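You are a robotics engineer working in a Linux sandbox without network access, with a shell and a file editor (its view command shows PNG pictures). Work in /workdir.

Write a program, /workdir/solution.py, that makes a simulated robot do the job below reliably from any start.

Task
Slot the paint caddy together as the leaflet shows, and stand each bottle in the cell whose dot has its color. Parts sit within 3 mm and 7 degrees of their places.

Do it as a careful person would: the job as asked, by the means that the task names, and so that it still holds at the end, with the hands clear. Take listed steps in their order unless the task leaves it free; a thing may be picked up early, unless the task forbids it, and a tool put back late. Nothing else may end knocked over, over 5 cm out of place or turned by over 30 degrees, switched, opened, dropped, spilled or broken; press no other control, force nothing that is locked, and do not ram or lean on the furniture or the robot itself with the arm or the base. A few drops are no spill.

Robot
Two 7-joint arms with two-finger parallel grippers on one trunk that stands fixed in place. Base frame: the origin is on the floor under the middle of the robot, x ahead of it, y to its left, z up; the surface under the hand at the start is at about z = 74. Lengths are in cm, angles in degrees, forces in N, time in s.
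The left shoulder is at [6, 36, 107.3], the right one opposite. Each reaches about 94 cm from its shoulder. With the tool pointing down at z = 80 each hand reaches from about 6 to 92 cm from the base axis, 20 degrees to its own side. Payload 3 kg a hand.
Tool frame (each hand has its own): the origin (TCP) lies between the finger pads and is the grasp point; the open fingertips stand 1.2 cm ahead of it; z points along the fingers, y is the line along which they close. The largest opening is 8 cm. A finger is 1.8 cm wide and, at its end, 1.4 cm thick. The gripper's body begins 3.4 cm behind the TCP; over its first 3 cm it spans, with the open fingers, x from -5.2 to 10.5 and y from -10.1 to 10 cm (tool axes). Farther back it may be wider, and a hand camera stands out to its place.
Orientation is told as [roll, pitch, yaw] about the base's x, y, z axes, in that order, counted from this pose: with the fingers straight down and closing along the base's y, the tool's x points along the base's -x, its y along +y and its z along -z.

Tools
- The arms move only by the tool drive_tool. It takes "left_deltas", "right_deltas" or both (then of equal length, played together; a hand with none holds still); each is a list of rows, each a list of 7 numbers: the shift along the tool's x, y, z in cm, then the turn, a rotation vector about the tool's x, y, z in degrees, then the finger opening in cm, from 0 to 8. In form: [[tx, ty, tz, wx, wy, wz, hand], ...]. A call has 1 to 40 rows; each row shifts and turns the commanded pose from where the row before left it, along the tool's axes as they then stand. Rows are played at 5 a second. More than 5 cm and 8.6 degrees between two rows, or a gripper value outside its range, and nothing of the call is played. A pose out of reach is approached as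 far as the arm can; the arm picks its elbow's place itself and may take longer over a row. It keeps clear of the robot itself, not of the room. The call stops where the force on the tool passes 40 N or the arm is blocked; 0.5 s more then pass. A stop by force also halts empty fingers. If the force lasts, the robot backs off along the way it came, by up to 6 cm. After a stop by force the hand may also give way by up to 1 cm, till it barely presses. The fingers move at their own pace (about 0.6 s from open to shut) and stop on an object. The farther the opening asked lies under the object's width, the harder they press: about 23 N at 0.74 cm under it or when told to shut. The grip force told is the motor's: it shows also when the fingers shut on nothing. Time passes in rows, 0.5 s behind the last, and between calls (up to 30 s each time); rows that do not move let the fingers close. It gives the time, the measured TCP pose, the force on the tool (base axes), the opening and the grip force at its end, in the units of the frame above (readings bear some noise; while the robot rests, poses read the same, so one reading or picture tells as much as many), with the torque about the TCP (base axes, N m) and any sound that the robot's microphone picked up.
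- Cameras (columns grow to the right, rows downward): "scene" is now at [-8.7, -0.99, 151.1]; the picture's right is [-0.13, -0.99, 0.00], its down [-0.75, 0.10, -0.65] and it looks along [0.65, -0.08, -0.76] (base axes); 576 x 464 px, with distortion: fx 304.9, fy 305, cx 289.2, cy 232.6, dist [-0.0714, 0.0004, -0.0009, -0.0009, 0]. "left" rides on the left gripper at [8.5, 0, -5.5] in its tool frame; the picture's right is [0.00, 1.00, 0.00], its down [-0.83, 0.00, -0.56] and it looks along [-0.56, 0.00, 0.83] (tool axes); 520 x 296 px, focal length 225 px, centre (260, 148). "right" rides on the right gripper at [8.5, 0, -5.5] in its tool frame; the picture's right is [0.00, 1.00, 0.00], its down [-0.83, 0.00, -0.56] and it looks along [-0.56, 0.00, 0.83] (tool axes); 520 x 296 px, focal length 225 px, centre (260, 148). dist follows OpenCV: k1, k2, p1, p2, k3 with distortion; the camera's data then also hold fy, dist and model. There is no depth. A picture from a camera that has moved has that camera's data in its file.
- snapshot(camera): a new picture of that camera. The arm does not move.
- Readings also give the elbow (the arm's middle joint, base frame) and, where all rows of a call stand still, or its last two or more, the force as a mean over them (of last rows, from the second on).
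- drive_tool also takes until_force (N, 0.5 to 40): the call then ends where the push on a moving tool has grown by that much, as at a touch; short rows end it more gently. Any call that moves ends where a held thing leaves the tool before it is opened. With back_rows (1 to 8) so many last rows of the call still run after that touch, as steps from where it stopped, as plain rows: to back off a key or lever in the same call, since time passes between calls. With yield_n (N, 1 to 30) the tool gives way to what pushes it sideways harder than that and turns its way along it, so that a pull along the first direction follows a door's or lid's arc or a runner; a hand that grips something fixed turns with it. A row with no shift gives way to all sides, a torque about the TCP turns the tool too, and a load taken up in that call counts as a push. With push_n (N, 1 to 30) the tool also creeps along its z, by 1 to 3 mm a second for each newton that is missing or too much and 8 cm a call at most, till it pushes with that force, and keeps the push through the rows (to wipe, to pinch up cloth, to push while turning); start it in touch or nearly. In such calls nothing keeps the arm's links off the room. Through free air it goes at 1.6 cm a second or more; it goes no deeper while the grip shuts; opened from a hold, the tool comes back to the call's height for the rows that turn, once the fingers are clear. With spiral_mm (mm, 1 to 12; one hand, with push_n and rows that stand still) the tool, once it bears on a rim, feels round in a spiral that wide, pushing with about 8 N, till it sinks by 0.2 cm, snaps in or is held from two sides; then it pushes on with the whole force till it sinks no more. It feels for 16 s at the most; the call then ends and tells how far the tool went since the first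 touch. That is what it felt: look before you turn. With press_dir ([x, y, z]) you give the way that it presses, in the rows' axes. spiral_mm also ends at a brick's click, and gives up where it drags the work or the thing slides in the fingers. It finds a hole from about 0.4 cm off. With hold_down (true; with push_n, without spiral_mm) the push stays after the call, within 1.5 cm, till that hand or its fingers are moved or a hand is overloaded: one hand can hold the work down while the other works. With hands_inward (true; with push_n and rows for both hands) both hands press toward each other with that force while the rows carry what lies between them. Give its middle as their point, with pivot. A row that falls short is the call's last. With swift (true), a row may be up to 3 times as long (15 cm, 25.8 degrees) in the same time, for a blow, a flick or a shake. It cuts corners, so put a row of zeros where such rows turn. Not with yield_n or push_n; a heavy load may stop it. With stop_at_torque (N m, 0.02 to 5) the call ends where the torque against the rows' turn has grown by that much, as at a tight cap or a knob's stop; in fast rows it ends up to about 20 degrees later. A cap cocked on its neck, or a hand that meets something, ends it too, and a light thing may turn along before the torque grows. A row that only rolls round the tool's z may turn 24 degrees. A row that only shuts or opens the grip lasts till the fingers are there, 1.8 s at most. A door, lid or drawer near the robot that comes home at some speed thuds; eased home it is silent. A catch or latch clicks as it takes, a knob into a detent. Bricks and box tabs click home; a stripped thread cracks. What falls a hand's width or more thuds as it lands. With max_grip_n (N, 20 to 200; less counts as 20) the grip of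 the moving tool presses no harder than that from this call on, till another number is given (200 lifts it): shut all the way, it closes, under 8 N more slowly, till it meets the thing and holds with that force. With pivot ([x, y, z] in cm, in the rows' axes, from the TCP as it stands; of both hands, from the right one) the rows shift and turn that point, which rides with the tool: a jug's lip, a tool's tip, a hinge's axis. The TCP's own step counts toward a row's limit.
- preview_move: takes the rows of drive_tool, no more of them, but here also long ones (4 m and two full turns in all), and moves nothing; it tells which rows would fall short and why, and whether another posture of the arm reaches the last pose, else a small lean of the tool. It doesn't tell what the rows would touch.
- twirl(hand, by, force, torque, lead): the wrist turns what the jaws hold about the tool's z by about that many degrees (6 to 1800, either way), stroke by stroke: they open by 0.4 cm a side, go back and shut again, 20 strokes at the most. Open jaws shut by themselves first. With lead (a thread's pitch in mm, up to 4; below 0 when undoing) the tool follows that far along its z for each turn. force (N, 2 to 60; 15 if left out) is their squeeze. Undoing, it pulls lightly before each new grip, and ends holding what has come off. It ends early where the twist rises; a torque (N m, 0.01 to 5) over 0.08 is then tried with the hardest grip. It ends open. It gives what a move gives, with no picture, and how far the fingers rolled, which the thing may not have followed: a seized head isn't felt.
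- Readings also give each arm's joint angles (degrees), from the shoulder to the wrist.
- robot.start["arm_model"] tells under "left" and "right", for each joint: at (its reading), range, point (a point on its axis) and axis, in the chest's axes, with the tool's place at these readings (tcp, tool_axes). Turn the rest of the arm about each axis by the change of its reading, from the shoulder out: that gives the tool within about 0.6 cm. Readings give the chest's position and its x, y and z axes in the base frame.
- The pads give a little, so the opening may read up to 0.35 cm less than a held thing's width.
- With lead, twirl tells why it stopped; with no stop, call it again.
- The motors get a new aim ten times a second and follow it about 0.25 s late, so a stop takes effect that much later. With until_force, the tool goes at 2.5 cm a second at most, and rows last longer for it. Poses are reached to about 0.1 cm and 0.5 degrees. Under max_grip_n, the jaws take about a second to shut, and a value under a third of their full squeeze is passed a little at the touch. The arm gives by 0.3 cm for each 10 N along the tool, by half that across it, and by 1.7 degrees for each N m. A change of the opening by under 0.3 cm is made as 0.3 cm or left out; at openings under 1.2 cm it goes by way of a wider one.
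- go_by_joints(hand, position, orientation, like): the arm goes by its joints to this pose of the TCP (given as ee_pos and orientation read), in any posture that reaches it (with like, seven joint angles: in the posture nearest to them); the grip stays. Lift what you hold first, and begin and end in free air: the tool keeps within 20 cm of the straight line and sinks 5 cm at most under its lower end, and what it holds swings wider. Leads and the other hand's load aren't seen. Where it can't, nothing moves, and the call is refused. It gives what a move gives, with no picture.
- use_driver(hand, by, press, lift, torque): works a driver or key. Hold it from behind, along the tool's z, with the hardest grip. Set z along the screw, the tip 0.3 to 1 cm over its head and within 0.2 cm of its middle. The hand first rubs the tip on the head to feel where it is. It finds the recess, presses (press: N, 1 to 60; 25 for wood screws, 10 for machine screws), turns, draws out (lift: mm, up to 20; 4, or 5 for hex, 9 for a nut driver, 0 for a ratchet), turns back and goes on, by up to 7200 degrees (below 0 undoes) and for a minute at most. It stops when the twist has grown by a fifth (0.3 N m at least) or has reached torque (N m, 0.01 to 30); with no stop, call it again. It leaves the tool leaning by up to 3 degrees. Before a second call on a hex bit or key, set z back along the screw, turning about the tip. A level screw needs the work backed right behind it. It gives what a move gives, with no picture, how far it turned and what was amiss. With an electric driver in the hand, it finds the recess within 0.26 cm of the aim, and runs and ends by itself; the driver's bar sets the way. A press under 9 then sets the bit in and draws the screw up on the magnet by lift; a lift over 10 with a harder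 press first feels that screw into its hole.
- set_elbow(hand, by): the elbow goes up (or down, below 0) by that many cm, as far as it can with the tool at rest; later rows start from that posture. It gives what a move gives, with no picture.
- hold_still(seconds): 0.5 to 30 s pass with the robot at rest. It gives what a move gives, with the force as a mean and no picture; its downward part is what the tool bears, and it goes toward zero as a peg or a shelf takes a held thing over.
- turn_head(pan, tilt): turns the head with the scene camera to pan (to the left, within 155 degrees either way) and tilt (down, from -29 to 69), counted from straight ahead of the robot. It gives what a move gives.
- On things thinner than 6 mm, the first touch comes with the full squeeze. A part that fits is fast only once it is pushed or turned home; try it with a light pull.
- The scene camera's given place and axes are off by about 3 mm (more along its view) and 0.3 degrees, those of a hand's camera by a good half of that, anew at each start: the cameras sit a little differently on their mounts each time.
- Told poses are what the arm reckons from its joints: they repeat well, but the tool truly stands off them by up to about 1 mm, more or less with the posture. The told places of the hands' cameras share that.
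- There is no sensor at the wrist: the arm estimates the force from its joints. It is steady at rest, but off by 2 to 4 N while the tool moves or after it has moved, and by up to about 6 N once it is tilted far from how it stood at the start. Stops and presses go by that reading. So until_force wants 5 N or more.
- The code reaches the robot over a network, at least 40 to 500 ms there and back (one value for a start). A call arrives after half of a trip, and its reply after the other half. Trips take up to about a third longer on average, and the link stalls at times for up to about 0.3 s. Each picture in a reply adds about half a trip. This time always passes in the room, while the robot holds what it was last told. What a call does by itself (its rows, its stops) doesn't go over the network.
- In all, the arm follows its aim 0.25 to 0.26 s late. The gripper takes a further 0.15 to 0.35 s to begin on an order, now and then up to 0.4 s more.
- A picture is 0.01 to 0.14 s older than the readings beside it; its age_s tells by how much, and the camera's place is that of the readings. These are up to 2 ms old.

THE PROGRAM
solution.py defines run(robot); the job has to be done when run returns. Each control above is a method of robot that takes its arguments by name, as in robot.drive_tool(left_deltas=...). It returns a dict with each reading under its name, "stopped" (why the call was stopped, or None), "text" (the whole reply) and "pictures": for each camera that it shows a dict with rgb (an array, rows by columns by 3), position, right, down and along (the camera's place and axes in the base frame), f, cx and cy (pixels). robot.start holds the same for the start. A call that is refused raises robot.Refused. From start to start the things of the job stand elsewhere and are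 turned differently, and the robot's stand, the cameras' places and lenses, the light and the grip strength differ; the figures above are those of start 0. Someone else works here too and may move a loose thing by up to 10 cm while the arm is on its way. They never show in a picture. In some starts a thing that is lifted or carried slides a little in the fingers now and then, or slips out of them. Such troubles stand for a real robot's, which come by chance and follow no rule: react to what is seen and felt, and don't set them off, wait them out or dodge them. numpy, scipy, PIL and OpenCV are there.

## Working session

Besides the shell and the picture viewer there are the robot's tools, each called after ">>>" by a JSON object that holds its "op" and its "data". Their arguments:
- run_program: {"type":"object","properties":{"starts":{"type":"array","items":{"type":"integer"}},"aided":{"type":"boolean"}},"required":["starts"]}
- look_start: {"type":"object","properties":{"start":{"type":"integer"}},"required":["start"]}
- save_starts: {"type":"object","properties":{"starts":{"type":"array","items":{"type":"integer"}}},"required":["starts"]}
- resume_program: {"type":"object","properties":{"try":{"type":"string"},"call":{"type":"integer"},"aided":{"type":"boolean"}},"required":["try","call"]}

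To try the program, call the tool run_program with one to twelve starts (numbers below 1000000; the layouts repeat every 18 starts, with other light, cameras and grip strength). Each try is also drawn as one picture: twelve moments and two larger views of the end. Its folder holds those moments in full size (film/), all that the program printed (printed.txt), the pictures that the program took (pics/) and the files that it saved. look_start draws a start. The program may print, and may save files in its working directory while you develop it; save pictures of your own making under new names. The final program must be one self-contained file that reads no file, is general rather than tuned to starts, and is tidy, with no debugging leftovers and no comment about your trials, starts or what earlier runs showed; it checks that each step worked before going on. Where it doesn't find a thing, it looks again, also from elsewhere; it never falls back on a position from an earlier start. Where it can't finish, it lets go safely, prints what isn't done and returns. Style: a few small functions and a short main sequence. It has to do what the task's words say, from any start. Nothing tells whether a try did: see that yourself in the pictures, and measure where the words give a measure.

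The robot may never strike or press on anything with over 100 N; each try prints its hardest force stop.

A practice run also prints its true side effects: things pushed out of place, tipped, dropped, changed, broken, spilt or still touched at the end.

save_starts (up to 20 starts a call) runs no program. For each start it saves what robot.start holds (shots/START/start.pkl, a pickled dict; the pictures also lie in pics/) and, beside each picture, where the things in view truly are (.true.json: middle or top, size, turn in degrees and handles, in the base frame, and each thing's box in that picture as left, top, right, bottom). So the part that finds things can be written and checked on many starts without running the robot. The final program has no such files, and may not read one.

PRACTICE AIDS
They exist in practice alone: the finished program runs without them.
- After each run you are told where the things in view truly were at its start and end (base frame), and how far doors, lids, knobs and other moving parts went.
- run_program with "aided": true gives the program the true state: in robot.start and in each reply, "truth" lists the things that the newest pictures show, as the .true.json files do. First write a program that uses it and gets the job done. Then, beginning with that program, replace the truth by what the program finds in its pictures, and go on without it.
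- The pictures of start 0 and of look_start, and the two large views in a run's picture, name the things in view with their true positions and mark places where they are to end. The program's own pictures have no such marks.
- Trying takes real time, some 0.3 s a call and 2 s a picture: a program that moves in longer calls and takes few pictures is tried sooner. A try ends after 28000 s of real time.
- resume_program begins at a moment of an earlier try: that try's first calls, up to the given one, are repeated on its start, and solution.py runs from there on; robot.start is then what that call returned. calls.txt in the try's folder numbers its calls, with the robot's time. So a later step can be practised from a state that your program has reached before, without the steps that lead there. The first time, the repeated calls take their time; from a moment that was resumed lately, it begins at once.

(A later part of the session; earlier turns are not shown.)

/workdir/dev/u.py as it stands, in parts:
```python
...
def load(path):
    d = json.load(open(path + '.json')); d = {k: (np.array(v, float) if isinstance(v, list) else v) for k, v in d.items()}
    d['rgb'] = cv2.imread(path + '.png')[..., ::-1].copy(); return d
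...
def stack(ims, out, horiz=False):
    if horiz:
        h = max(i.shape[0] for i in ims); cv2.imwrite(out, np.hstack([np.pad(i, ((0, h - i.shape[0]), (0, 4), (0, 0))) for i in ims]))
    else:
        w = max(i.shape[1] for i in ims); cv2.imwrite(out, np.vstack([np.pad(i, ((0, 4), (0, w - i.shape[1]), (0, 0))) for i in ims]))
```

>>> {"op": "run_program", "data": {"starts": [0,1,2,3,4,7,8,11,12], "aided": true}}

```text
start 0: the program ran to its end; ended at 47 s after 34 calls; force stops 0; side effects: none; picture: runs/005_start0/film.png
truly, at the start (base frame, cm): short caddy divider middle [46.7, 18.5, 77.7], turned 0.0 degrees; short caddy divider middle [61.7, 18.5, 77.7], turned 0.0 degrees; short caddy divider middle [46.7, 23.0, 77.7], turned 0.0 degrees; short caddy divider middle [61.7, 23.0, 77.7], turned 0.0 degrees; short caddy divider middle [46.7, 27.5, 77.7], turned 0.0 degrees; short caddy divider middle [61.7, 27.5, 77.7], turned 0.0 degrees; long caddy side middle [54.9, 32.0, 77.3], turned 0.0 degrees; long caddy side middle [54.9, 36.5, 77.3], turned 0.0 degrees; caddy handle panel middle [67.4, -3.0, 82.2], turned -90.0 degrees; sealed red acrylic bottle middle [42.7, -32.4, 79.9], turned 81.0 degrees; sealed orange acrylic bottle middle [44.4, -19.0, 79.9], turned -86.0 degrees; sealed yellow acrylic bottle middle [45.8, -46.1, 79.0], turned -1.0 degrees; sealed green acrylic bottle middle [62.1, -45.3, 79.0], turned -7.0 degrees; sealed teal acrylic bottle middle [38.3, -39.6, 79.9], turned 95.0 degrees; sealed blue acrylic bottle middle [77.8, -32.7, 75.7], turned -91.0 degrees; sealed purple acrylic bottle middle [64.3, -32.0, 79.9], turned 13.0 degrees
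truly, at the end (base frame, cm): short caddy divider middle [46.7, 18.5, 77.7], turned 0.0 degrees; short caddy divider middle [61.7, 18.5, 77.7], turned 0.0 degrees; short caddy divider middle [46.7, 23.0, 77.7], turned 0.0 degrees; short caddy divider middle [61.7, 23.0, 77.7], turned 0.0 degrees; short caddy divider middle [46.7, 27.5, 77.7], turned 0.0 degrees; short caddy divider middle [61.7, 27.5, 77.7], turned 0.0 degrees; long caddy side middle [54.9, 32.0, 77.3], turned 0.0 degrees; long caddy side middle [54.9, 36.5, 77.3], turned 0.0 degrees; caddy handle panel middle [67.4, -3.0, 82.2], turned -90.0 degrees; sealed red acrylic bottle middle [42.7, -32.4, 79.9], turned 81.0 degrees; sealed orange acrylic bottle middle [44.4, -19.0, 79.9], turned -86.0 degrees; sealed yellow acrylic bottle middle [45.8, -46.1, 79.0], turned -1.0 degrees; sealed green acrylic bottle middle [62.1, -45.3, 79.0], turned -7.0 degrees; sealed teal acrylic bottle middle [38.3, -39.6, 79.9], turned 95.0 degrees; sealed blue acrylic bottle middle [77.8, -32.7, 75.7], turned -91.0 degrees; sealed purple acrylic bottle middle [64.3, -32.0, 79.9], turned 13.0 degrees

start 1: the program ran to its end; ended at 46 s after 34 calls; force stops 0; side effects: none; picture: runs/005_start1/film.png
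truly, at the start (base frame, cm): short caddy divider middle [61.7, 13.5, 77.7], turned 0.0 degrees; short caddy divider middle [76.7, 13.5, 77.7], turned 0.0 degrees; short caddy divider middle [61.7, 18.0, 77.7], turned 0.0 degrees; short caddy divider middle [76.7, 18.0, 77.7], turned 0.0 degrees; short caddy divider middle [61.7, 22.5, 77.7], turned 0.0 degrees; short caddy divider middle [76.7, 22.5, 77.7], turned 0.0 degrees; long caddy side middle [69.9, 27.0, 77.3], turned 0.0 degrees; long caddy side middle [69.9, 31.5, 77.3], turned 0.0 degrees; caddy handle panel middle [82.4, -8.0, 82.2], turned -90.0 degrees; sealed red acrylic bottle middle [63.1, -36.4, 79.9], turned -140.0 degrees; sealed orange acrylic bottle middle [59.4, -24.0, 79.9], turned -86.0 degrees; sealed yellow acrylic bottle middle [61.6, -51.6, 75.7], turned -179.0 degrees; sealed green acrylic bottle middle [55.6, -38.8, 79.9], turned -178.0 degrees; sealed teal acrylic bottle middle [53.1, -24.5, 79.9], turned 75.0 degrees; sealed blue acrylic bottle middle [83.8, -32.7, 79.9], turned -166.0 degrees; sealed purple acrylic bottle middle [84.1, -26.7, 79.9], turned 97.0 degrees
truly, at the end (base frame, cm): short caddy divider middle [61.7, 13.5, 77.7], turned 0.0 degrees; short caddy divider middle [76.7, 13.5, 77.7], turned 0.0 degrees; short caddy divider middle [61.7, 18.0, 77.7], turned 0.0 degrees; short caddy divider middle [76.7, 18.0, 77.7], turned 0.0 degrees; short caddy divider middle [61.7, 22.5, 77.7], turned 0.0 degrees; short caddy divider middle [76.7, 22.5, 77.7], turned 0.0 degrees; long caddy side middle [69.9, 27.0, 77.3], turned 0.0 degrees; long caddy side middle [69.9, 31.5, 77.3], turned 0.0 degrees; caddy handle panel middle [82.4, -8.0, 82.2], turned -90.0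 degrees; sealed red acrylic bottle middle [63.1, -36.4, 79.9], turned -140.0 degrees; sealed orange acrylic bottle middle [59.4, -24.0, 79.9], turned -86.0 degrees; sealed yellow acrylic bottle middle [61.6, -51.6, 75.7], turned -179.0 degrees; sealed green acrylic bottle middle [55.6, -38.8, 79.9], turned -178.0 degrees; sealed teal acrylic bottle middle [53.1, -24.5, 79.9], turned 75.0 degrees; sealed blue acrylic bottle middle [83.8, -32.7, 79.9], turned -166.0 degrees; sealed purple acrylic bottle middle [84.1, -26.7, 79.9], turned 97.0 degrees

start 2: the program ran to its end; ended at 49 s after 34 calls; force stops 0; side effects: none; picture: runs/005_start2/film.png
truly, at the start (base frame, cm): short caddy divider middle [51.7, 13.5, 77.7], turned 0.0 degrees; short caddy divider middle [66.7, 13.5, 77.7], turned 0.0 degrees; short caddy divider middle [51.7, 18.0, 77.7], turned 0.0 degrees; short caddy divider middle [66.7, 18.0, 77.7], turned 0.0 degrees; short caddy divider middle [51.7, 22.5, 77.7], turned 0.0 degrees; short caddy divider middle [66.7, 22.5, 77.7], turned 0.0 degrees; long caddy side middle [59.9, 27.0, 77.3], turned 0.0 degrees; long caddy side middle [59.9, 31.5, 77.3], turned 0.0 degrees; caddy handle panel middle [72.4, -8.0, 82.2], turned -90.0 degrees; sealed red acrylic bottle middle [43.2, -3.7, 79.9], turned 123.0 degrees; sealed orange acrylic bottle middle [53.2, -23.9, 79.9], turned 124.0 degrees; sealed yellow acrylic bottle middle [58.0, -52.4, 79.0], turned 38.0 degrees; sealed green acrylic bottle middle [62.0, -52.6, 75.7], turned 180.0 degrees; sealed teal acrylic bottle middle [81.1, -33.5, 75.7], turned 90.0 degrees; sealed blue acrylic bottle middle [48.5, -10.9, 79.9], turned 11.0 degrees; sealed purple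 acrylic bottle middle [47.6, -31.2, 79.9], turned 85.0 degrees
truly, at the end (base frame, cm): short caddy divider middle [51.7, 13.5, 77.7], turned 0.0 degrees; short caddy divider middle [66.7, 13.5, 77.7], turned 0.0 degrees; short caddy divider middle [51.7, 18.0, 77.7], turned 0.0 degrees; short caddy divider middle [66.7, 18.0, 77.7], turned 0.0 degrees; short caddy divider middle [51.7, 22.5, 77.7], turned 0.0 degrees; short caddy divider middle [66.7, 22.5, 77.7], turned 0.0 degrees; long caddy side middle [59.9, 27.0, 77.3], turned 0.0 degrees; long caddy side middle [59.9, 31.5, 77.3], turned 0.0 degrees; caddy handle panel middle [72.4, -8.0, 82.2], turned -90.0 degrees; sealed red acrylic bottle middle [43.2, -3.7, 79.9], turned 123.0 degrees; sealed orange acrylic bottle middle [53.2, -23.9, 79.9], turned 124.0 degrees; sealed yellow acrylic bottle middle [58.0, -52.4, 79.0], turned 38.0 degrees; sealed green acrylic bottle middle [62.0, -52.6, 75.7], turned 180.0 degrees; sealed teal acrylic bottle middle [81.1, -33.5, 75.7], turned 90.0 degrees; sealed blue acrylic bottle middle [48.5, -10.9, 79.9], turned 11.0 degrees; sealed purple acrylic bottle middle [47.6, -31.2, 79.9], turned 85.0 degrees

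start 3: the program ran to its end; ended at 51 s after 34 calls; force stops 0; side effects: none; picture: runs/005_start3/film.png
truly, at the start (base frame, cm): short caddy divider middle [61.7, 8.5, 77.7], turned 0.0 degrees; short caddy divider middle [76.7, 8.5, 77.7], turned 0.0 degrees; short caddy divider middle [61.7, 13.0, 77.7], turned 0.0 degrees; short caddy divider middle [76.7, 13.0, 77.7], turned 0.0 degrees; short caddy divider middle [61.7, 17.5, 77.7], turned 0.0 degrees; short caddy divider middle [76.7, 17.5, 77.7], turned 0.0 degrees; long caddy side middle [69.9, 22.0, 77.3], turned 0.0 degrees; long caddy side middle [69.9, 26.5, 77.3], turned 0.0 degrees; caddy handle panel middle [82.4, -13.0, 82.2], turned -90.0 degrees; sealed red acrylic bottle middle [55.9, -28.8, 79.9], turned -66.0 degrees; sealed orange acrylic bottle middle [58.4, -22.5, 79.9], turned 30.0 degrees; sealed yellow acrylic bottle middle [81.5, -45.6, 79.9], turned -132.0 degrees; sealed green acrylic bottle middle [68.3, -54.1, 79.0], turned -95.0 degrees; sealed teal acrylic bottle middle [80.4, -39.2, 79.9], turned -96.0 degrees; sealed blue acrylic bottle middle [80.9, -30.6, 79.9], turned 52.0 degrees; sealed purple acrylic bottle middle [72.9, -40.3, 79.9], turned 29.0 degrees
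truly, at the end (base frame, cm): short caddy divider middle [61.7, 8.5, 77.7], turned 0.0 degrees; short caddy divider middle [76.7, 8.5, 77.7], turned 0.0 degrees; short caddy divider middle [61.7, 13.0, 77.7], turned 0.0 degrees; short caddy divider middle [76.7, 13.0, 77.7], turned 0.0 degrees; short caddy divider middle [61.7, 17.5, 77.7], turned 0.0 degrees; short caddy divider middle [76.7, 17.5, 77.7], turned 0.0 degrees; long caddy side middle [69.9, 22.0, 77.3], turned 0.0 degrees; long caddy side middle [69.9, 26.5, 77.3], turned 0.0 degrees; caddy handle panel middle [82.4, -13.0, 82.2], turned -90.0 degrees; sealed red acrylic bottle middle [55.9, -28.8, 79.9], turned -66.0 degrees; sealed orange acrylic bottle middle [58.4, -22.5, 79.9], turned 30.0 degrees; sealed yellow acrylic bottle middle [81.5, -45.6, 79.9], turned -132.0 degrees; sealed green acrylic bottle middle [68.3, -54.1, 79.0], turned -95.0 degrees; sealed teal acrylic bottle middle [80.4, -39.2, 79.9], turned -96.0 degrees; sealed blue acrylic bottle middle [80.9, -30.6, 79.9], turned 52.0 degrees; sealed purple acrylic bottle middle [72.9, -40.3, 79.9], turned 29.0 degrees

start 4: the program ran to its end; ended at 47 s after 34 calls; force stops 0; side effects: none; picture: runs/005_start4/film.png
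truly, at the start (base frame, cm): short caddy divider middle [61.7, 18.5, 77.7], turned 0.0 degrees; short caddy divider middle [76.7, 18.5, 77.7], turned 0.0 degrees; short caddy divider middle [61.7, 23.0, 77.7], turned 0.0 degrees; short caddy divider middle [76.7, 23.0, 77.7], turned 0.0 degrees; short caddy divider middle [61.7, 27.5, 77.7], turned 0.0 degrees; short caddy divider middle [76.7, 27.5, 77.7], turned 0.0 degrees; long caddy side middle [69.9, 32.0, 77.3], turned 0.0 degrees; long caddy side middle [69.9, 36.5, 77.3], turned 0.0 degrees; caddy handle panel middle [82.4, -3.0, 82.2], turned -90.0 degrees; sealed red acrylic bottle middle [54.2, -7.4, 79.9], turned 157.0 degrees; sealed orange acrylic bottle middle [57.7, -13.0, 79.9], turned -165.0 degrees; sealed yellow acrylic bottle middle [65.3, -39.5, 79.9], turned -160.0 degrees; sealed green acrylic bottle middle [75.7, -35.1, 79.9], turned -114.0 degrees; sealed teal acrylic bottle middle [78.3, -27.5, 79.9], turned 80.0 degrees; sealed blue acrylic bottle middle [84.3, -21.5, 79.9], turned 73.0 degrees; sealed purple acrylic bottle middle [92.2, -31.1, 75.7], turned -87.0 degrees
truly, at the end (base frame, cm): short caddy divider middle [61.7, 18.5, 77.7], turned 0.0 degrees; short caddy divider middle [76.7, 18.5, 77.7], turned 0.0 degrees; short caddy divider middle [61.7, 23.0, 77.7], turned 0.0 degrees; short caddy divider middle [76.7, 23.0, 77.7], turned 0.0 degrees; short caddy divider middle [61.7, 27.5, 77.7], turned 0.0 degrees; short caddy divider middle [76.7, 27.5, 77.7], turned 0.0 degrees; long caddy side middle [69.9, 32.0, 77.3], turned 0.0 degrees; long caddy side middle [69.9, 36.5, 77.3], turned 0.0 degrees; caddy handle panel middle [82.4, -3.0, 82.2], turned -90.0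 degrees; sealed red acrylic bottle middle [54.2, -7.4, 79.9], turned 157.0 degrees; sealed orange acrylic bottle middle [57.7, -13.0, 79.9], turned -165.0 degrees; sealed yellow acrylic bottle middle [65.3, -39.5, 79.9], turned -160.0 degrees; sealed green acrylic bottle middle [75.7, -35.1, 79.9], turned -114.0 degrees; sealed teal acrylic bottle middle [78.3, -27.5, 79.9], turned 80.0 degrees; sealed blue acrylic bottle middle [84.3, -21.5, 79.9], turned 73.0 degrees; sealed purple acrylic bottle middle [92.2, -31.1, 75.7], turned -87.0 degrees

start 7: the program ran to its end; ended at 52 s after 34 calls; force stops 0; side effects: none; picture: runs/005_start7/film.png
truly, at the start (base frame, cm): short caddy divider middle [66.7, 13.5, 77.7], turned 0.0 degrees; short caddy divider middle [81.7, 13.5, 77.7], turned 0.0 degrees; short caddy divider middle [66.7, 18.0, 77.7], turned 0.0 degrees; short caddy divider middle [81.7, 18.0, 77.7], turned 0.0 degrees; short caddy divider middle [66.7, 22.5, 77.7], turned 0.0 degrees; short caddy divider middle [81.7, 22.5, 77.7], turned 0.0 degrees; long caddy side middle [74.9, 27.0, 77.3], turned 0.0 degrees; long caddy side middle [74.9, 31.5, 77.3], turned 0.0 degrees; caddy handle panel middle [87.4, -8.0, 82.2], turned -90.0 degrees; sealed red acrylic bottle middle [58.5, -1.2, 79.9], turned -16.0 degrees; sealed orange acrylic bottle middle [69.1, -29.3, 79.9], turned 126.0 degrees; sealed yellow acrylic bottle middle [76.1, -52.1, 75.7], turned -177.0 degrees; sealed green acrylic bottle middle [65.8, -43.5, 79.9], turned 86.0 degrees; sealed teal acrylic bottle middle [87.9, -26.5, 79.9], turned -11.0 degrees; sealed blue acrylic bottle middle [63.9, -16.0, 79.9], turned -163.0 degrees; sealed purple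 acrylic bottle middle [80.8, -22.7, 79.9], turned -58.0 degrees
truly, at the end (base frame, cm): short caddy divider middle [66.7, 13.5, 77.7], turned 0.0 degrees; short caddy divider middle [81.7, 13.5, 77.7], turned 0.0 degrees; short caddy divider middle [66.7, 18.0, 77.7], turned 0.0 degrees; short caddy divider middle [81.7, 18.0, 77.7], turned 0.0 degrees; short caddy divider middle [66.7, 22.5, 77.7], turned 0.0 degrees; short caddy divider middle [81.7, 22.5, 77.7], turned 0.0 degrees; long caddy side middle [74.9, 27.0, 77.3], turned 0.0 degrees; long caddy side middle [74.9, 31.5, 77.3], turned 0.0 degrees; caddy handle panel middle [87.4, -8.0, 82.2], turned -90.0 degrees; sealed red acrylic bottle middle [58.5, -1.2, 79.9], turned -16.0 degrees; sealed orange acrylic bottle middle [69.1, -29.3, 79.9], turned 126.0 degrees; sealed yellow acrylic bottle middle [76.1, -52.1, 75.7], turned -177.0 degrees; sealed green acrylic bottle middle [65.8, -43.5, 79.9], turned 86.0 degrees; sealed teal acrylic bottle middle [87.9, -26.5, 79.9], turned -11.0 degrees; sealed blue acrylic bottle middle [63.9, -16.0, 79.9], turned -163.0 degrees; sealed purple acrylic bottle middle [80.8, -22.7, 79.9], turned -58.0 degrees

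start 8: the program ran to its end; ended at 48 s after 34 calls; force stops 0; side effects: none; picture: runs/005_start8/film.png
truly, at the start (base frame, cm): short caddy divider middle [51.7, 13.5, 77.7], turned 0.0 degrees; short caddy divider middle [66.7, 13.5, 77.7], turned 0.0 degrees; short caddy divider middle [51.7, 18.0, 77.7], turned 0.0 degrees; short caddy divider middle [66.7, 18.0, 77.7], turned 0.0 degrees; short caddy divider middle [51.7, 22.5, 77.7], turned 0.0 degrees; short caddy divider middle [66.7, 22.5, 77.7], turned 0.0 degrees; long caddy side middle [59.9, 27.0, 77.3], turned 0.0 degrees; long caddy side middle [59.9, 31.5, 77.3], turned 0.0 degrees; caddy handle panel middle [72.4, -8.0, 82.2], turned -90.0 degrees; sealed red acrylic bottle middle [56.7, -34.2, 79.9], turned -179.0 degrees; sealed orange acrylic bottle middle [48.9, -26.8, 79.9], turned 110.0 degrees; sealed yellow acrylic bottle middle [49.1, -52.8, 75.7], turned 177.0 degrees; sealed green acrylic bottle middle [65.2, -44.7, 79.9], turned -30.0 degrees; sealed teal acrylic bottle middle [73.9, -33.0, 79.9], turned 58.0 degrees; sealed blue acrylic bottle middle [70.4, -27.0, 79.9], turned -67.0 degrees; sealed purple acrylic bottle middle [66.6, -37.8, 79.9], turned 86.0 degrees
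truly, at the end (base frame, cm): short caddy divider middle [51.7, 13.5, 77.7], turned 0.0 degrees; short caddy divider middle [66.7, 13.5, 77.7], turned 0.0 degrees; short caddy divider middle [51.7, 18.0, 77.7], turned 0.0 degrees; short caddy divider middle [66.7, 18.0, 77.7], turned 0.0 degrees; short caddy divider middle [51.7, 22.5, 77.7], turned 0.0 degrees; short caddy divider middle [66.7, 22.5, 77.7], turned 0.0 degrees; long caddy side middle [59.9, 27.0, 77.3], turned 0.0 degrees; long caddy side middle [59.9, 31.5, 77.3], turned 0.0 degrees; caddy handle panel middle [72.4, -8.0, 82.2], turned -90.0 degrees; sealed red acrylic bottle middle [56.7, -34.2, 79.9], turned -179.0 degrees; sealed orange acrylic bottle middle [48.9, -26.8, 79.9], turned 110.0 degrees; sealed yellow acrylic bottle middle [49.1, -52.8, 75.7], turned 177.0 degrees; sealed green acrylic bottle middle [65.2, -44.7, 79.9], turned -30.0 degrees; sealed teal acrylic bottle middle [73.9, -33.0, 79.9], turned 58.0 degrees; sealed blue acrylic bottle middle [70.4, -27.0, 79.9], turned -67.0 degrees; sealed purple acrylic bottle middle [66.6, -37.8, 79.9], turned 86.0 degrees

start 11: the program ran to its end; ended at 43 s after 34 calls; force stops 0; side effects: none; picture: runs/005_start11/film.png
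truly, at the start (base frame, cm): short caddy divider middle [61.7, 23.5, 77.7], turned 0.0 degrees; short caddy divider middle [76.7, 23.5, 77.7], turned 0.0 degrees; short caddy divider middle [61.7, 28.0, 77.7], turned 0.0 degrees; short caddy divider middle [76.7, 28.0, 77.7], turned 0.0 degrees; short caddy divider middle [61.7, 32.5, 77.7], turned 0.0 degrees; short caddy divider middle [76.7, 32.5, 77.7], turned 0.0 degrees; long caddy side middle [69.9, 37.0, 77.3], turned 0.0 degrees; long caddy side middle [69.9, 41.5, 77.3], turned 0.0 degrees; caddy handle panel middle [82.4, 2.0, 82.2], turned -90.0 degrees; sealed red acrylic bottle middle [57.3, 6.6, 79.9], turned 101.0 degrees; sealed orange acrylic bottle middle [59.4, -14.0, 79.9], turned -86.0 degrees; sealed yellow acrylic bottle middle [79.1, -42.4, 75.7], turned 177.0 degrees; sealed green acrylic bottle middle [65.2, -33.6, 79.9], turned 9.0 degrees; sealed teal acrylic bottle middle [57.8, -21.4, 79.9], turned 142.0 degrees; sealed blue acrylic bottle middle [92.1, -24.8, 75.7], turned 92.0 degrees; sealed purple acrylic bottle middle [57.6, -3.7, 79.9], turned 115.0 degrees
truly, at the end (base frame, cm): short caddy divider middle [61.7, 23.5, 77.7], turned 0.0 degrees; short caddy divider middle [76.7, 23.5, 77.7], turned 0.0 degrees; short caddy divider middle [61.7, 28.0, 77.7], turned 0.0 degrees; short caddy divider middle [76.7, 28.0, 77.7], turned 0.0 degrees; short caddy divider middle [61.7, 32.5, 77.7], turned 0.0 degrees; short caddy divider middle [76.7, 32.5, 77.7], turned 0.0 degrees; long caddy side middle [69.9, 37.0, 77.3], turned 0.0 degrees; long caddy side middle [69.9, 41.5, 77.3], turned 0.0 degrees; caddy handle panel middle [82.4, 2.0, 82.2], turned -90.0 degrees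; sealed red acrylic bottle middle [57.3, 6.6, 79.9], turned 101.0 degrees; sealed orange acrylic bottle middle [59.4, -14.0, 79.9], turned -86.0 degrees; sealed yellow acrylic bottle middle [79.1, -42.4, 75.7], turned 177.0 degrees; sealed green acrylic bottle middle [65.2, -33.6, 79.9], turned 9.0 degrees; sealed teal acrylic bottle middle [57.8, -21.4, 79.9], turned 142.0 degrees; sealed blue acrylic bottle middle [92.1, -24.8, 75.7], turned 92.0 degrees; sealed purple acrylic bottle middle [57.6, -3.7, 79.9], turned 115.0 degrees

start 12: the program ran to its end; ended at 44 s after 34 calls; force stops 0; side effects: none; picture: runs/005_start12/film.png
truly, at the start (base frame, cm): short caddy divider middle [56.7, 23.5, 77.7], turned 0.0 degrees; short caddy divider middle [71.7, 23.5, 77.7], turned 0.0 degrees; short caddy divider middle [56.7, 28.0, 77.7], turned 0.0 degrees; short caddy divider middle [71.7, 28.0, 77.7], turned 0.0 degrees; short caddy divider middle [56.7, 32.5, 77.7], turned 0.0 degrees; short caddy divider middle [71.7, 32.5, 77.7], turned 0.0 degrees; long caddy side middle [64.9, 37.0, 77.3], turned 0.0 degrees; long caddy side middle [64.9, 41.5, 77.3], turned 0.0 degrees; caddy handle panel middle [77.4, 2.0, 82.2], turned -90.0 degrees; sealed red acrylic bottle middle [51.3, 12.8, 79.9], turned 120.0 degrees; sealed orange acrylic bottle middle [52.7, -12.3, 79.9], turned 8.0 degrees; sealed yellow acrylic bottle middle [60.0, -28.0, 79.9], turned -33.0 degrees; sealed green acrylic bottle middle [52.7, -31.8, 79.9], turned 97.0 degrees; sealed teal acrylic bottle middle [68.9, -27.9, 79.9], turned 90.0 degrees; sealed blue acrylic bottle middle [86.4, -22.0, 75.7], turned 90.0 degrees; sealed purple acrylic bottle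 middle [74.6, -15.2, 79.9], turned -164.0 degrees
truly, at the end (base frame, cm): short caddy divider middle [56.7, 23.5, 77.7], turned 0.0 degrees; short caddy divider middle [71.7, 23.5, 77.7], turned 0.0 degrees; short caddy divider middle [56.7, 28.0, 77.7], turned 0.0 degrees; short caddy divider middle [71.7, 28.0, 77.7], turned 0.0 degrees; short caddy divider middle [56.7, 32.5, 77.7], turned 0.0 degrees; short caddy divider middle [71.7, 32.5, 77.7], turned 0.0 degrees; long caddy side middle [64.9, 37.0, 77.3], turned 0.0 degrees; long caddy side middle [64.9, 41.5, 77.3], turned 0.0 degrees; caddy handle panel middle [77.4, 2.0, 82.2], turned -90.0 degrees; sealed red acrylic bottle middle [51.3, 12.8, 79.9], turned 120.0 degrees; sealed orange acrylic bottle middle [52.7, -12.3, 79.9], turned 8.0 degrees; sealed yellow acrylic bottle middle [60.0, -28.0, 79.9], turned -33.0 degrees; sealed green acrylic bottle middle [52.7, -31.8, 79.9], turned 97.0 degrees; sealed teal acrylic bottle middle [68.9, -27.9, 79.9], turned 90.0 degrees; sealed blue acrylic bottle middle [86.4, -22.0, 75.7], turned 90.0 degrees; sealed purple acrylic bottle middle [74.6, -15.2, 79.9], turned -164.0 degrees
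```

```bash
cd /workdir; cat runs/005_start*/notes.txt | cut -c1-200; cat >> dev/u.py <<'EOF'
def log(run): return pickle.load(open(f'runs/{run}/log.pkl', 'rb'))
def views(run): return {t: p for t, p, *_ in log(run)}
def mont(ims, cols, out='v/a.png', sc=1.0, labels=None):
    ims = [cv2.resize(np.ascontiguousarray(i), None, fx=sc, fy=sc, interpolation=cv2.INTER_CUBIC if sc > 1 else cv2.INTER_AREA) for i in ims]
    h, w = max(i.shape[0] for i in ims), max(i.shape[1] for i in ims)
    M = np.zeros((-(-len(ims) // cols) * h, cols * w, 3), np.uint8)
    for k, i in enumerate(ims):
        if labels: cv2.putText(i, str(labels[k]), (2, 12), 0, 0.45, (0, 255, 0), 1)
        M[k // cols * h:k // cols * h + i.shape[0], k % cols * w:k % cols * w + i.shape[1]] = i
    cv2.imwrite(out, M[..., ::-1])
EOF
cat > /tmp/a.py <<'EOF'
import sys; sys.path.insert(0,'dev')
from u import *
V=views('005_start2'); W=views('005_start7')
ks=['R1','R2','R3','R4','L2','L4','L5','L6']
mont([V[k]['rgb'] for k in ks]+[W[k]['rgb'] for k in ['R2','R3','L0','L4']],3,labels=ks+['R2','R3','L0','L4'])
print(pickle.load(open('runs/005_start2/truth.pkl','rb')).__class__)
EOF
python3 /tmp/a.py
```

```text
<class 'list'>cat: 'runs/005_start*/notes.txt': No such file or directory
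```

View /workdir/v/a.png

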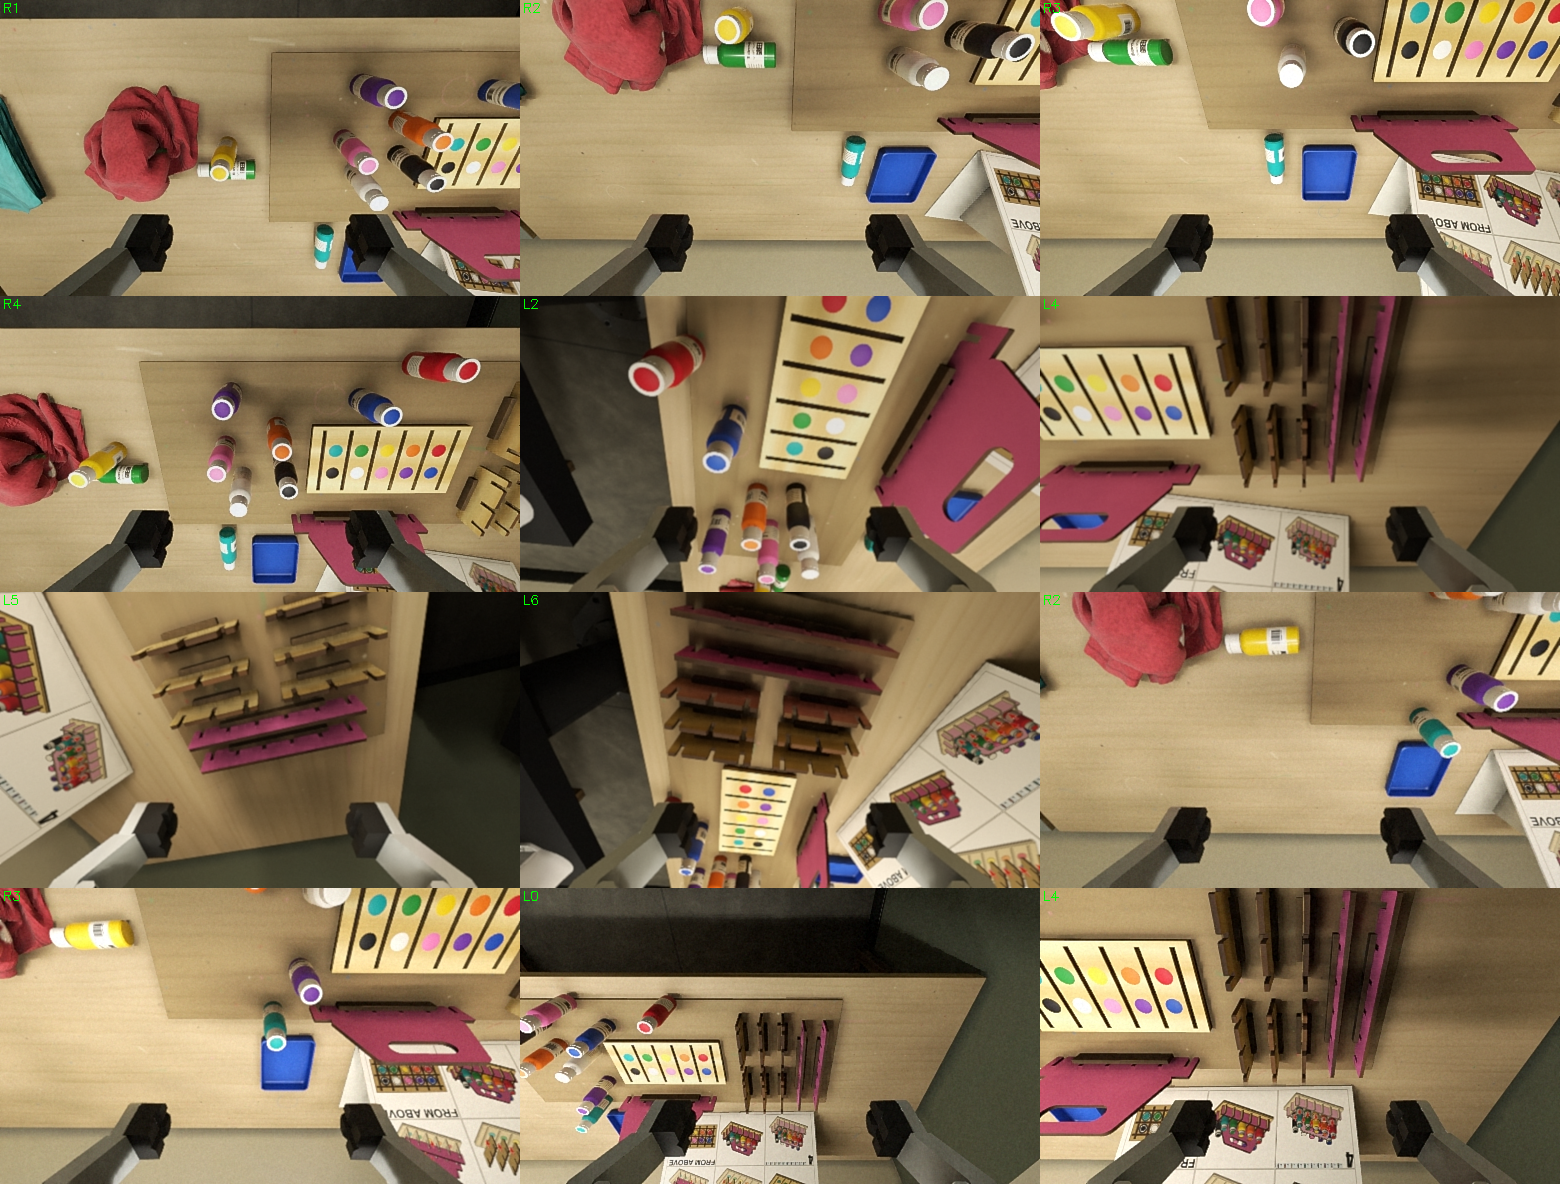

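```bash
cd /workdir
cat > dev/p1_geometry.py <<'EOF'
"""Slots the paint caddy together and stands each bottle in the cell of its colour."""
import itertools

import cv2
import numpy as np
from scipy.optimize import linear_sum_assignment
from scipy.spatial.transform import Rotation

# Lengths are in cm and angles in degrees. A pose is a 4 x 4 matrix.
TABLE, MAT, FLOOR = 74.0, 74.9, 76.1    # heights of the table, the mat and the caddy's floor
PITCH, THICK, GROOVE, NOTCH = 4.4, 0.6, 0.8, 2.4
SLOTS = PITCH * np.arange(2.5, -3, -1)
CELLS = [(x * PITCH, y * PITCH) for x in (0.5, -0.5) for y in (2, 1, 0, -1, -2)]
X, Y, Z = np.eye(3)


# ---------------------------------------------------------------- geometry

def pose(at=(0, 0, 0), turn=(0, 0, 0)):
    """The pose with this origin and rotation vector."""
    T = np.eye(4)
    T[:3, :3], T[:3, 3] = Rotation.from_rotvec(turn, degrees=True).as_matrix(), at
    return T


def spin(axis, angle):
    return pose(turn=axis * angle)


def flat(x, y, z, yaw=0.0):
    return pose((x, y, z), Z * yaw)


def inv(T):
    return np.linalg.inv(T)


def apply(T, points):
    return np.asarray(points, float) @ T[:3, :3].T + T[:3, 3]


def turn_of(T):
    return Rotation.from_matrix(T[:3, :3]).as_rotvec(degrees=True)


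def yaw_of(T):
    return np.degrees(np.arctan2(T[1, 0], T[0, 0]))


def norm(v):
    return np.linalg.norm(v, axis=-1)


def unit(v):
    return v / (norm(v)[..., None] + 1e-9)


def shifted(T, by):
    return pose(by) @ T


def grid(*axes):
    return np.stack(np.meshgrid(*axes, indexing='ij'), -1)


DOWN = spin(Y, 180)
EOF
cat > dev/p2_vision.py <<'EOF'


# ---------------------------------------------------------------- pictures and outlines

class View:
    """A hand camera's picture, with the camera's pose and the pixels that the fingers hide."""

    def __init__(self, picture, mount, opening):
        self.rgb = cv2.GaussianBlur(picture['rgb'].astype(np.float32), (0, 0), 0.6)
        self.f, self.centre = picture['f'], np.array([picture['cx'], picture['cy']]) - 0.5
        told = np.eye(4)
        axes = np.column_stack([picture[k] for k in ('right', 'down', 'along')])
        told[:3, :3], told[:3, 3] = Rotation.from_matrix(axes).as_matrix(), picture['position']
        self.told, self.pose, self.tool = told, told @ mount, told @ inv(CAMERA)
        self.free = np.zeros(self.rgb.shape[:2], np.uint8)
        self.free[3:-3, 3:-3] = 1
        for sign, block in itertools.product((1, -1), FINGER):
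            corners = (block + Y * opening / 2) * (1, sign, 1)
            hull = cv2.convexHull(self.project(apply(self.tool, corners)).round().astype(np.int32))
            cv2.fillConvexPoly(self.free, hull, 0)

    @property
    def eye(self):
        return self.pose[:3, 3]

    def project(self, points):
        p = apply(inv(self.pose), points)
        return np.clip(self.centre + self.f * p[..., :2] / np.maximum(p[..., 2:], 0.3), -5000, 5000)

    def read(self, pixels, image=None):
        at = pixels.reshape(-1, pixels.shape[-2], 2).astype(np.float32)
        image = self.rgb if image is None else image
        values = cv2.remap(image, at, None, cv2.INTER_LINEAR, borderMode=cv2.BORDER_REPLICATE)
        return values.reshape(pixels.shape[:-1] + image.shape[2:])

    def colours(self, points):
        return self.read(self.project(points))

    def sees(self, points):
        return self.read(self.project(points), self.free) > 0


CAMERA = pose((8.5, 0, -5.5), Y * -34.22) @ spin(Z, 90)
FINGER = [grid((-1.1, 1.1), (-0.1, 1.6), (-0.8, 1.4)).reshape(-1, 3),
          np.vstack([grid((-1.2, 1.2), (0.6, 1.7), [-0.5]), grid((-1.4, 1.4), (0.7, 3.0), [-3.6])]).reshape(-1, 3)]


def along(corners, step, margin=0.1):
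    """Points on the sides of a closed outline, with each side's direction."""
    points, ways = [], []
    for a, b in zip(corners, np.roll(corners, -1, 0)):
        length = norm(b - a)
        count = max(1, int((length - 2 * margin) / step))
        share = (margin + (length - 2 * margin) * (np.arange(count) + 0.5) / count) / length
        points.append(a + share[:, None] * (b - a))
        ways.append(np.tile((b - a) / length, (count, 1)))
    return np.vstack(points), np.vstack(ways)


def rectangle(x, y, half_x, half_y):
    return np.array([(x + i * half_x, y + j * half_y, 0) for i, j in ((-1, -1), (1, -1), (1, 1), (-1, 1))])


def ring(radius, count, height=0.0):
    a = (np.arange(count) + 0.5) * 2 * np.pi / count
    return np.column_stack([radius * np.cos(a), radius * np.sin(a), np.full(count, height)])


def find_edges(view, points, ways, outs, tones, span):
    """Seeks each edge within span pixels. Its tone is the expected change of colour towards out.

    Gives the pixels found, the edges' normals in the picture and how clear each edge is."""
    at = view.project(points)
    normal = unit(view.project(points + 0.02 * ways) - at)[:, ::-1] * (1, -1)
    normal *= np.where(np.sum(normal * (view.project(points + 0.02 * outs) - at), 1) < 0, -1, 1)[:, None]
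    steps = np.arange(-span - 1.25, span + 1.3, 0.25)
    line = view.read(at[:, None] + steps[:, None] * normal[:, None])
    change = line[:, 8:] - line[:, :-8]
    rise = np.where(norm(tones)[:, None] > 0, np.einsum('ijk,ik->ij', change, unit(tones)), norm(change))
    steps = steps[4:-4]
    peaks = (rise[:, 1:-1] >= rise[:, :-2]) & (rise[:, 1:-1] > rise[:, 2:])
    best = np.argmax(peaks * np.maximum(rise[:, 1:-1], 0) / (1 + (steps[1:-1] / span) ** 2), 1)
    rows = np.arange(len(at))
    a, b, c = (rise[rows, best + k] for k in range(3))
    offset = steps[best + 1] + 0.125 * np.clip((a - c) / np.minimum(a - 2 * b + c, -1e-6), -1, 1)
    contrast = np.maximum(b, 0) / (norm(line[rows, best + 5]) + 25)
    return at + offset[:, None] * normal, normal, peaks[rows, best] * np.clip(contrast / 0.15 - 0.2, 0, 1)


def fit(outline, views, start, spread, spans=(4, 3, 2, 1.5, 1.5), mount=False):
    """Moves a thing from its start pose until its outline lies on the edges in the views.

    spread says how far it may be off along and about its own axes. With mount, the camera's seat
    on the hand is corrected too. Gives the pose and the share of the outline that was found."""
    spread = np.r_[spread, 0.3, [0.2] * 3 * mount, [0.25] * 3 * mount] + 1e-6
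    seats = [view.pose for view in views]
    state, share = np.zeros(len(spread)), 0.0

    def place(s):
        for view, seat in zip(views, seats):
            view.pose = seat @ pose(s[7:10], s[10:13]) if mount else seat
        return start @ pose(s[:3], s[3:6])

    def misses(s):
        T = place(s)
        return np.concatenate([np.sum((view.project(apply(T, points)) - pixels) * normal, 1) + s[6]
                               for view, points, pixels, normal, _ in found])

    for span in spans:
        T, found = place(state), []
        for view in views:
            points, ways, outs, tones = outline(apply(inv(T), view.eye))
            keep = view.sees(apply(T, points))
            if keep.sum() > 3:
                R = T[:3, :3].T
                edges = find_edges(view, apply(T, points[keep]), ways[keep] @ R, outs[keep] @ R, tones[keep], span)
                found.append((view, points[keep], *edges))
        if not found:
            return start, 0.0
        clear = np.concatenate([f[-1] for f in found])
        miss = misses(state)
        slope = np.column_stack([(misses(state + 1e-3 * d) - miss) / 1e-3 for d in np.eye(len(state))])
        step = np.zeros(len(state))
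        for scale in span * np.array([0.8, 0.5, 0.35, 0.3]):
            weight = 2 * clear / (1 + ((miss + slope @ step) / scale) ** 2) ** 2
            step = -np.linalg.solve(slope.T * weight @ slope + np.diag(spread ** -2.0),
                                    slope.T * weight @ miss + state / spread ** 2)
        state += step
        share = np.mean(clear * (np.abs(miss + slope @ step) < 0.8))
    fit.rms = np.sqrt(np.sum(weight * (miss + slope @ step) ** 2) / (weight.sum() + 1e-9)); fit.state = state  # DEV
    return place(state), share
EOF
cat > dev/p3_base.py <<'EOF'


# ---------------------------------------------------------------- the base

def base_outline(eye):
    """The edges of the base's top, its slots and its dots."""
    shapes = [(rectangle(0, 0, 6.6, 13.0), 0.5, -1)] + [(rectangle(0, y, 5.96, 0.34), 0.25, 1) for y in SLOTS]
    shapes += [(ring(1.2, 16) + (x, y, 0), 1, 0) for x, y in CELLS]
    parts = [(*along(corners, step), tone) for corners, step, tone in shapes]
    points, ways = (np.vstack([part[k] for part in parts]) for k in (0, 1))
    return points, ways, np.cross(ways, Z), np.vstack([np.full(p.shape, tone) for p, _, tone in parts])


def spot_base(view):
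    """The pose at which the base's pattern of slots matches the view best, and the match."""
    cell = 0.25
    xy = grid(np.arange(20, 110, cell), np.arange(-60, 60, cell), [FLOOR])[:, :, 0]
    shade = np.log(view.colours(xy)[..., :2].mean(-1) + 20)
    seen = view.sees(xy)
    shade = np.where(seen, np.clip(cv2.GaussianBlur(shade, (0, 0), 3) - shade, -0.15, 0.3), 0).astype(np.float32)
    patch = grid(np.arange(-56, 57) * cell, np.arange(-56, 57) * cell, [0])[:, :, 0]
    best = (0.0, None)
    for yaw in np.arange(-90, 90, 3):
        x, y, _ = np.moveaxis(apply(spin(Z, -yaw), patch), -1, 0)
        off = np.abs(y[..., None] - SLOTS).min(-1)
        pattern = (np.exp(-(off / 0.45) ** 2) - 0.5 * np.exp(-(off / 0.9) ** 2)) * (np.abs(x) < 6)
        match = cv2.filter2D(shade, -1, (pattern / np.abs(pattern).sum()).astype(np.float32))
        i, j = np.unravel_index(match.argmax(), match.shape)
        if match[i, j] > best[0]:
            best = (match[i, j], flat(*xy[i, j], yaw))
    return best
EOF
cat > dev/lib.py <<'EOF'
import glob, sys, time
sys.path.insert(0, '/workdir/dev')
from u import *
for f in sorted(glob.glob('/workdir/dev/p[0-9]*_*.py')): exec(compile(open(f).read(), f, 'exec'))
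np.set_printoptions(precision=2, suppress=True, linewidth=170)
def draw(view, outline, T, im=None, sc=3, col=(0,255,0)):
    if im is None: im = cv2.resize(np.clip(view.rgb*(150/max(view.rgb.mean(),90)),0,255).astype(np.uint8), None, fx=sc, fy=sc, interpolation=cv2.INTER_CUBIC)
    P = apply(T, outline(apply(inv(T), view.eye))[0])
    if len(P):
        for q in view.project(P)[view.sees(P)]: cv2.circle(im, tuple(int(round(v)) for v in (q + .5) * sc - .5), 1 if sc>2 else 0, col, -1)
    return im
def truth(run): return pickle.load(open(f'runs/{run}/truth.pkl','rb'))
EOF
cat > /tmp/a.py <<'EOF'
exec(open('dev/lib.py').read())
print(CAMERA)
for s in [0,1,2,3,4,7,8,11,12]:
    V=views(f'005_start{s}')
    t0=time.time()
    a=[spot_base(View(V[k],np.eye(4),8)) for k in ('L0','R0')]
    print(s,[(round(m,3),T[:2,3],round(yaw_of(T))) for m,T in a],round(time.time()-t0,1))
    T0=max(a,key=lambda x:x[0])[1]
    for ks in (['L1','L2','L3'],['R6','R7','R8']):
        vs=[View(V[k],np.eye(4),8) for k in ks]
        T,sh=fit(base_outline,vs[:1],T0,[1,1,.05,0,0,3],spans=(6,4,3,2))
        T,sh=fit(base_outline,vs,T,[1,1,.05,0,0,3],mount=True)
        print('   ',T[:3,3],round(yaw_of(T),2),'share %.2f rms %.2f'%(sh,fit.rms),fit.state[6:])
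mont([draw(v,base_outline,T,sc=2) for v in vs[:2]],1)
EOF
python3 /tmp/a.py
```

```text
[[ 0.   -0.83 -0.56  8.5 ]
 [ 1.    0.    0.    0.  ]
 [ 0.   -0.56  0.83 -5.5 ]
 [ 0.    0.    0.    1.  ]]
0 [(np.float32(0.189), array([54.5,  0. ]), 0), (np.float32(0.17), array([54.75,  0.25]), 0)] 0.8
    [54.48  0.01 76.22] -0.06 share 0.99 rms 0.15 [-0.06  0.01 -0.01 -0.01  0.02  0.09  0.04]
    [54.42 -0.01 76.28] -0.03 share 0.98 rms 0.19 [-0.27  0.13  0.04 -0.03  0.19 -0.2  -0.18]
1 [(np.float32(0.149), array([69.5 , -5.25]), 0), (np.float32(0.193), array([69.5 , -5.25]), 0)] 0.8
    [69.49 -5.01 76.25] 0.02 share 0.94 rms 0.20 [-0.38 -0.14  0.04  0.09 -0.06  0.08  0.11]
    [69.48 -5.07 76.11] -0.01 share 0.99 rms 0.15 [-0.04  0.08  0.07  0.    0.05  0.03  0.  ]
2 [(np.float32(0.171), array([59.75, -4.75]), 0), (np.float32(0.185), array([59.5, -5. ]), 0)] 0.8
    [59.47 -4.98 76.27] -0.04 share 0.97 rms 0.19 [-0.32 -0.08 -0.04 -0.04  0.11 -0.03 -0.  ]
    [59.36 -4.99 76.36] 0.17 share 0.98 rms 0.17 [-0.14 -0.03  0.01 -0.    0.08  0.18 -0.02]
3 [(np.float32(0.187), array([69.25, -9.75]), 0), (np.float32(0.16), array([ 69.25, -10.  ]), 0)] 0.8
    [69.31 -9.92 76.03] -0.09 share 0.98 rms 0.17 [-0.18 -0.06 -0.02 -0.07  0.12 -0.09 -0.04]
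    [69.32 -9.93 75.69] 0.04 share 0.99 rms 0.18 [-0.24  0.1  -0.06 -0.14  0.21 -0.04 -0.04]
4 [(np.float32(0.193), array([69.75, -0.25]), 0), (np.float32(0.191), array([69.5 ,  0.25]), 0)] 0.8
    [69.55  0.   76.11] 0.01 share 0.98 rms 0.17 [-0.14  0.17 -0.17 -0.17 -0.01  0.12  0.08]
    [69.37 -0.06 75.97] 0.03 share 0.99 rms 0.17 [-0.04 -0.23 -0.04  0.02  0.1   0.01  0.13]
7 [(np.float32(0.17), array([74.5 , -5.25]), 0), (np.float32(0.148), array([75., -5.]), 0)] 0.8
    [74.32 -5.15 76.33] -0.13 share 0.98 rms 0.17 [-0.15 -0.04 -0.03 -0.04  0.12 -0.01 -0.01]
    [74.23 -4.97 76.3 ] -0.08 share 0.97 rms 0.19 [-0.27  0.17 -0.16 -0.12  0.21  0.02 -0.04]
8 [(np.float32(0.173), array([59.5, -5.5]), 0), (np.float32(0.17), array([59.5, -5. ]), 0)] 0.7
    [59.37 -5.07 76.25] -0.1 share 0.98 rms 0.19 [-0.28  0.11 -0.08 -0.04 -0.01  0.11  0.03]
    [59.4  -5.04 76.03] 0.02 share 0.99 rms 0.18 [-0.23  0.05 -0.01  0.01 -0.03 -0.02 -0.01]
11 [(np.float32(0.185), array([69.5,  5. ]), 0), (np.float32(0.154), array([70. ,  5.5]), 0)] 0.8
    [69.36  4.84 76.13] -0.11 share 0.98 rms 0.18 [-0.18 -0.1  -0.1  -0.04  0.06  0.03  0.03]
    [69.38  5.03 76.33] -0.29 share 0.97 rms 0.18 [-0.23 -0.18 -0.12 -0.09  0.16  0.02  0.03]
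12 [(np.float32(0.163), array([64.5,  5. ]), 0), (np.float32(0.156), array([64.25,  5.  ]), 0)] 0.7
    [64.41  4.87 76.36] -0.0 share 0.96 rms 0.20 [-0.33 -0.15  0.1   0.07  0.01  0.02  0.06]
    [64.32  4.86 76.2 ] -0.05 share 0.97 rms 0.19 [-0.34 -0.08 -0.03  0.01  0.04  0.05  0.01]
```

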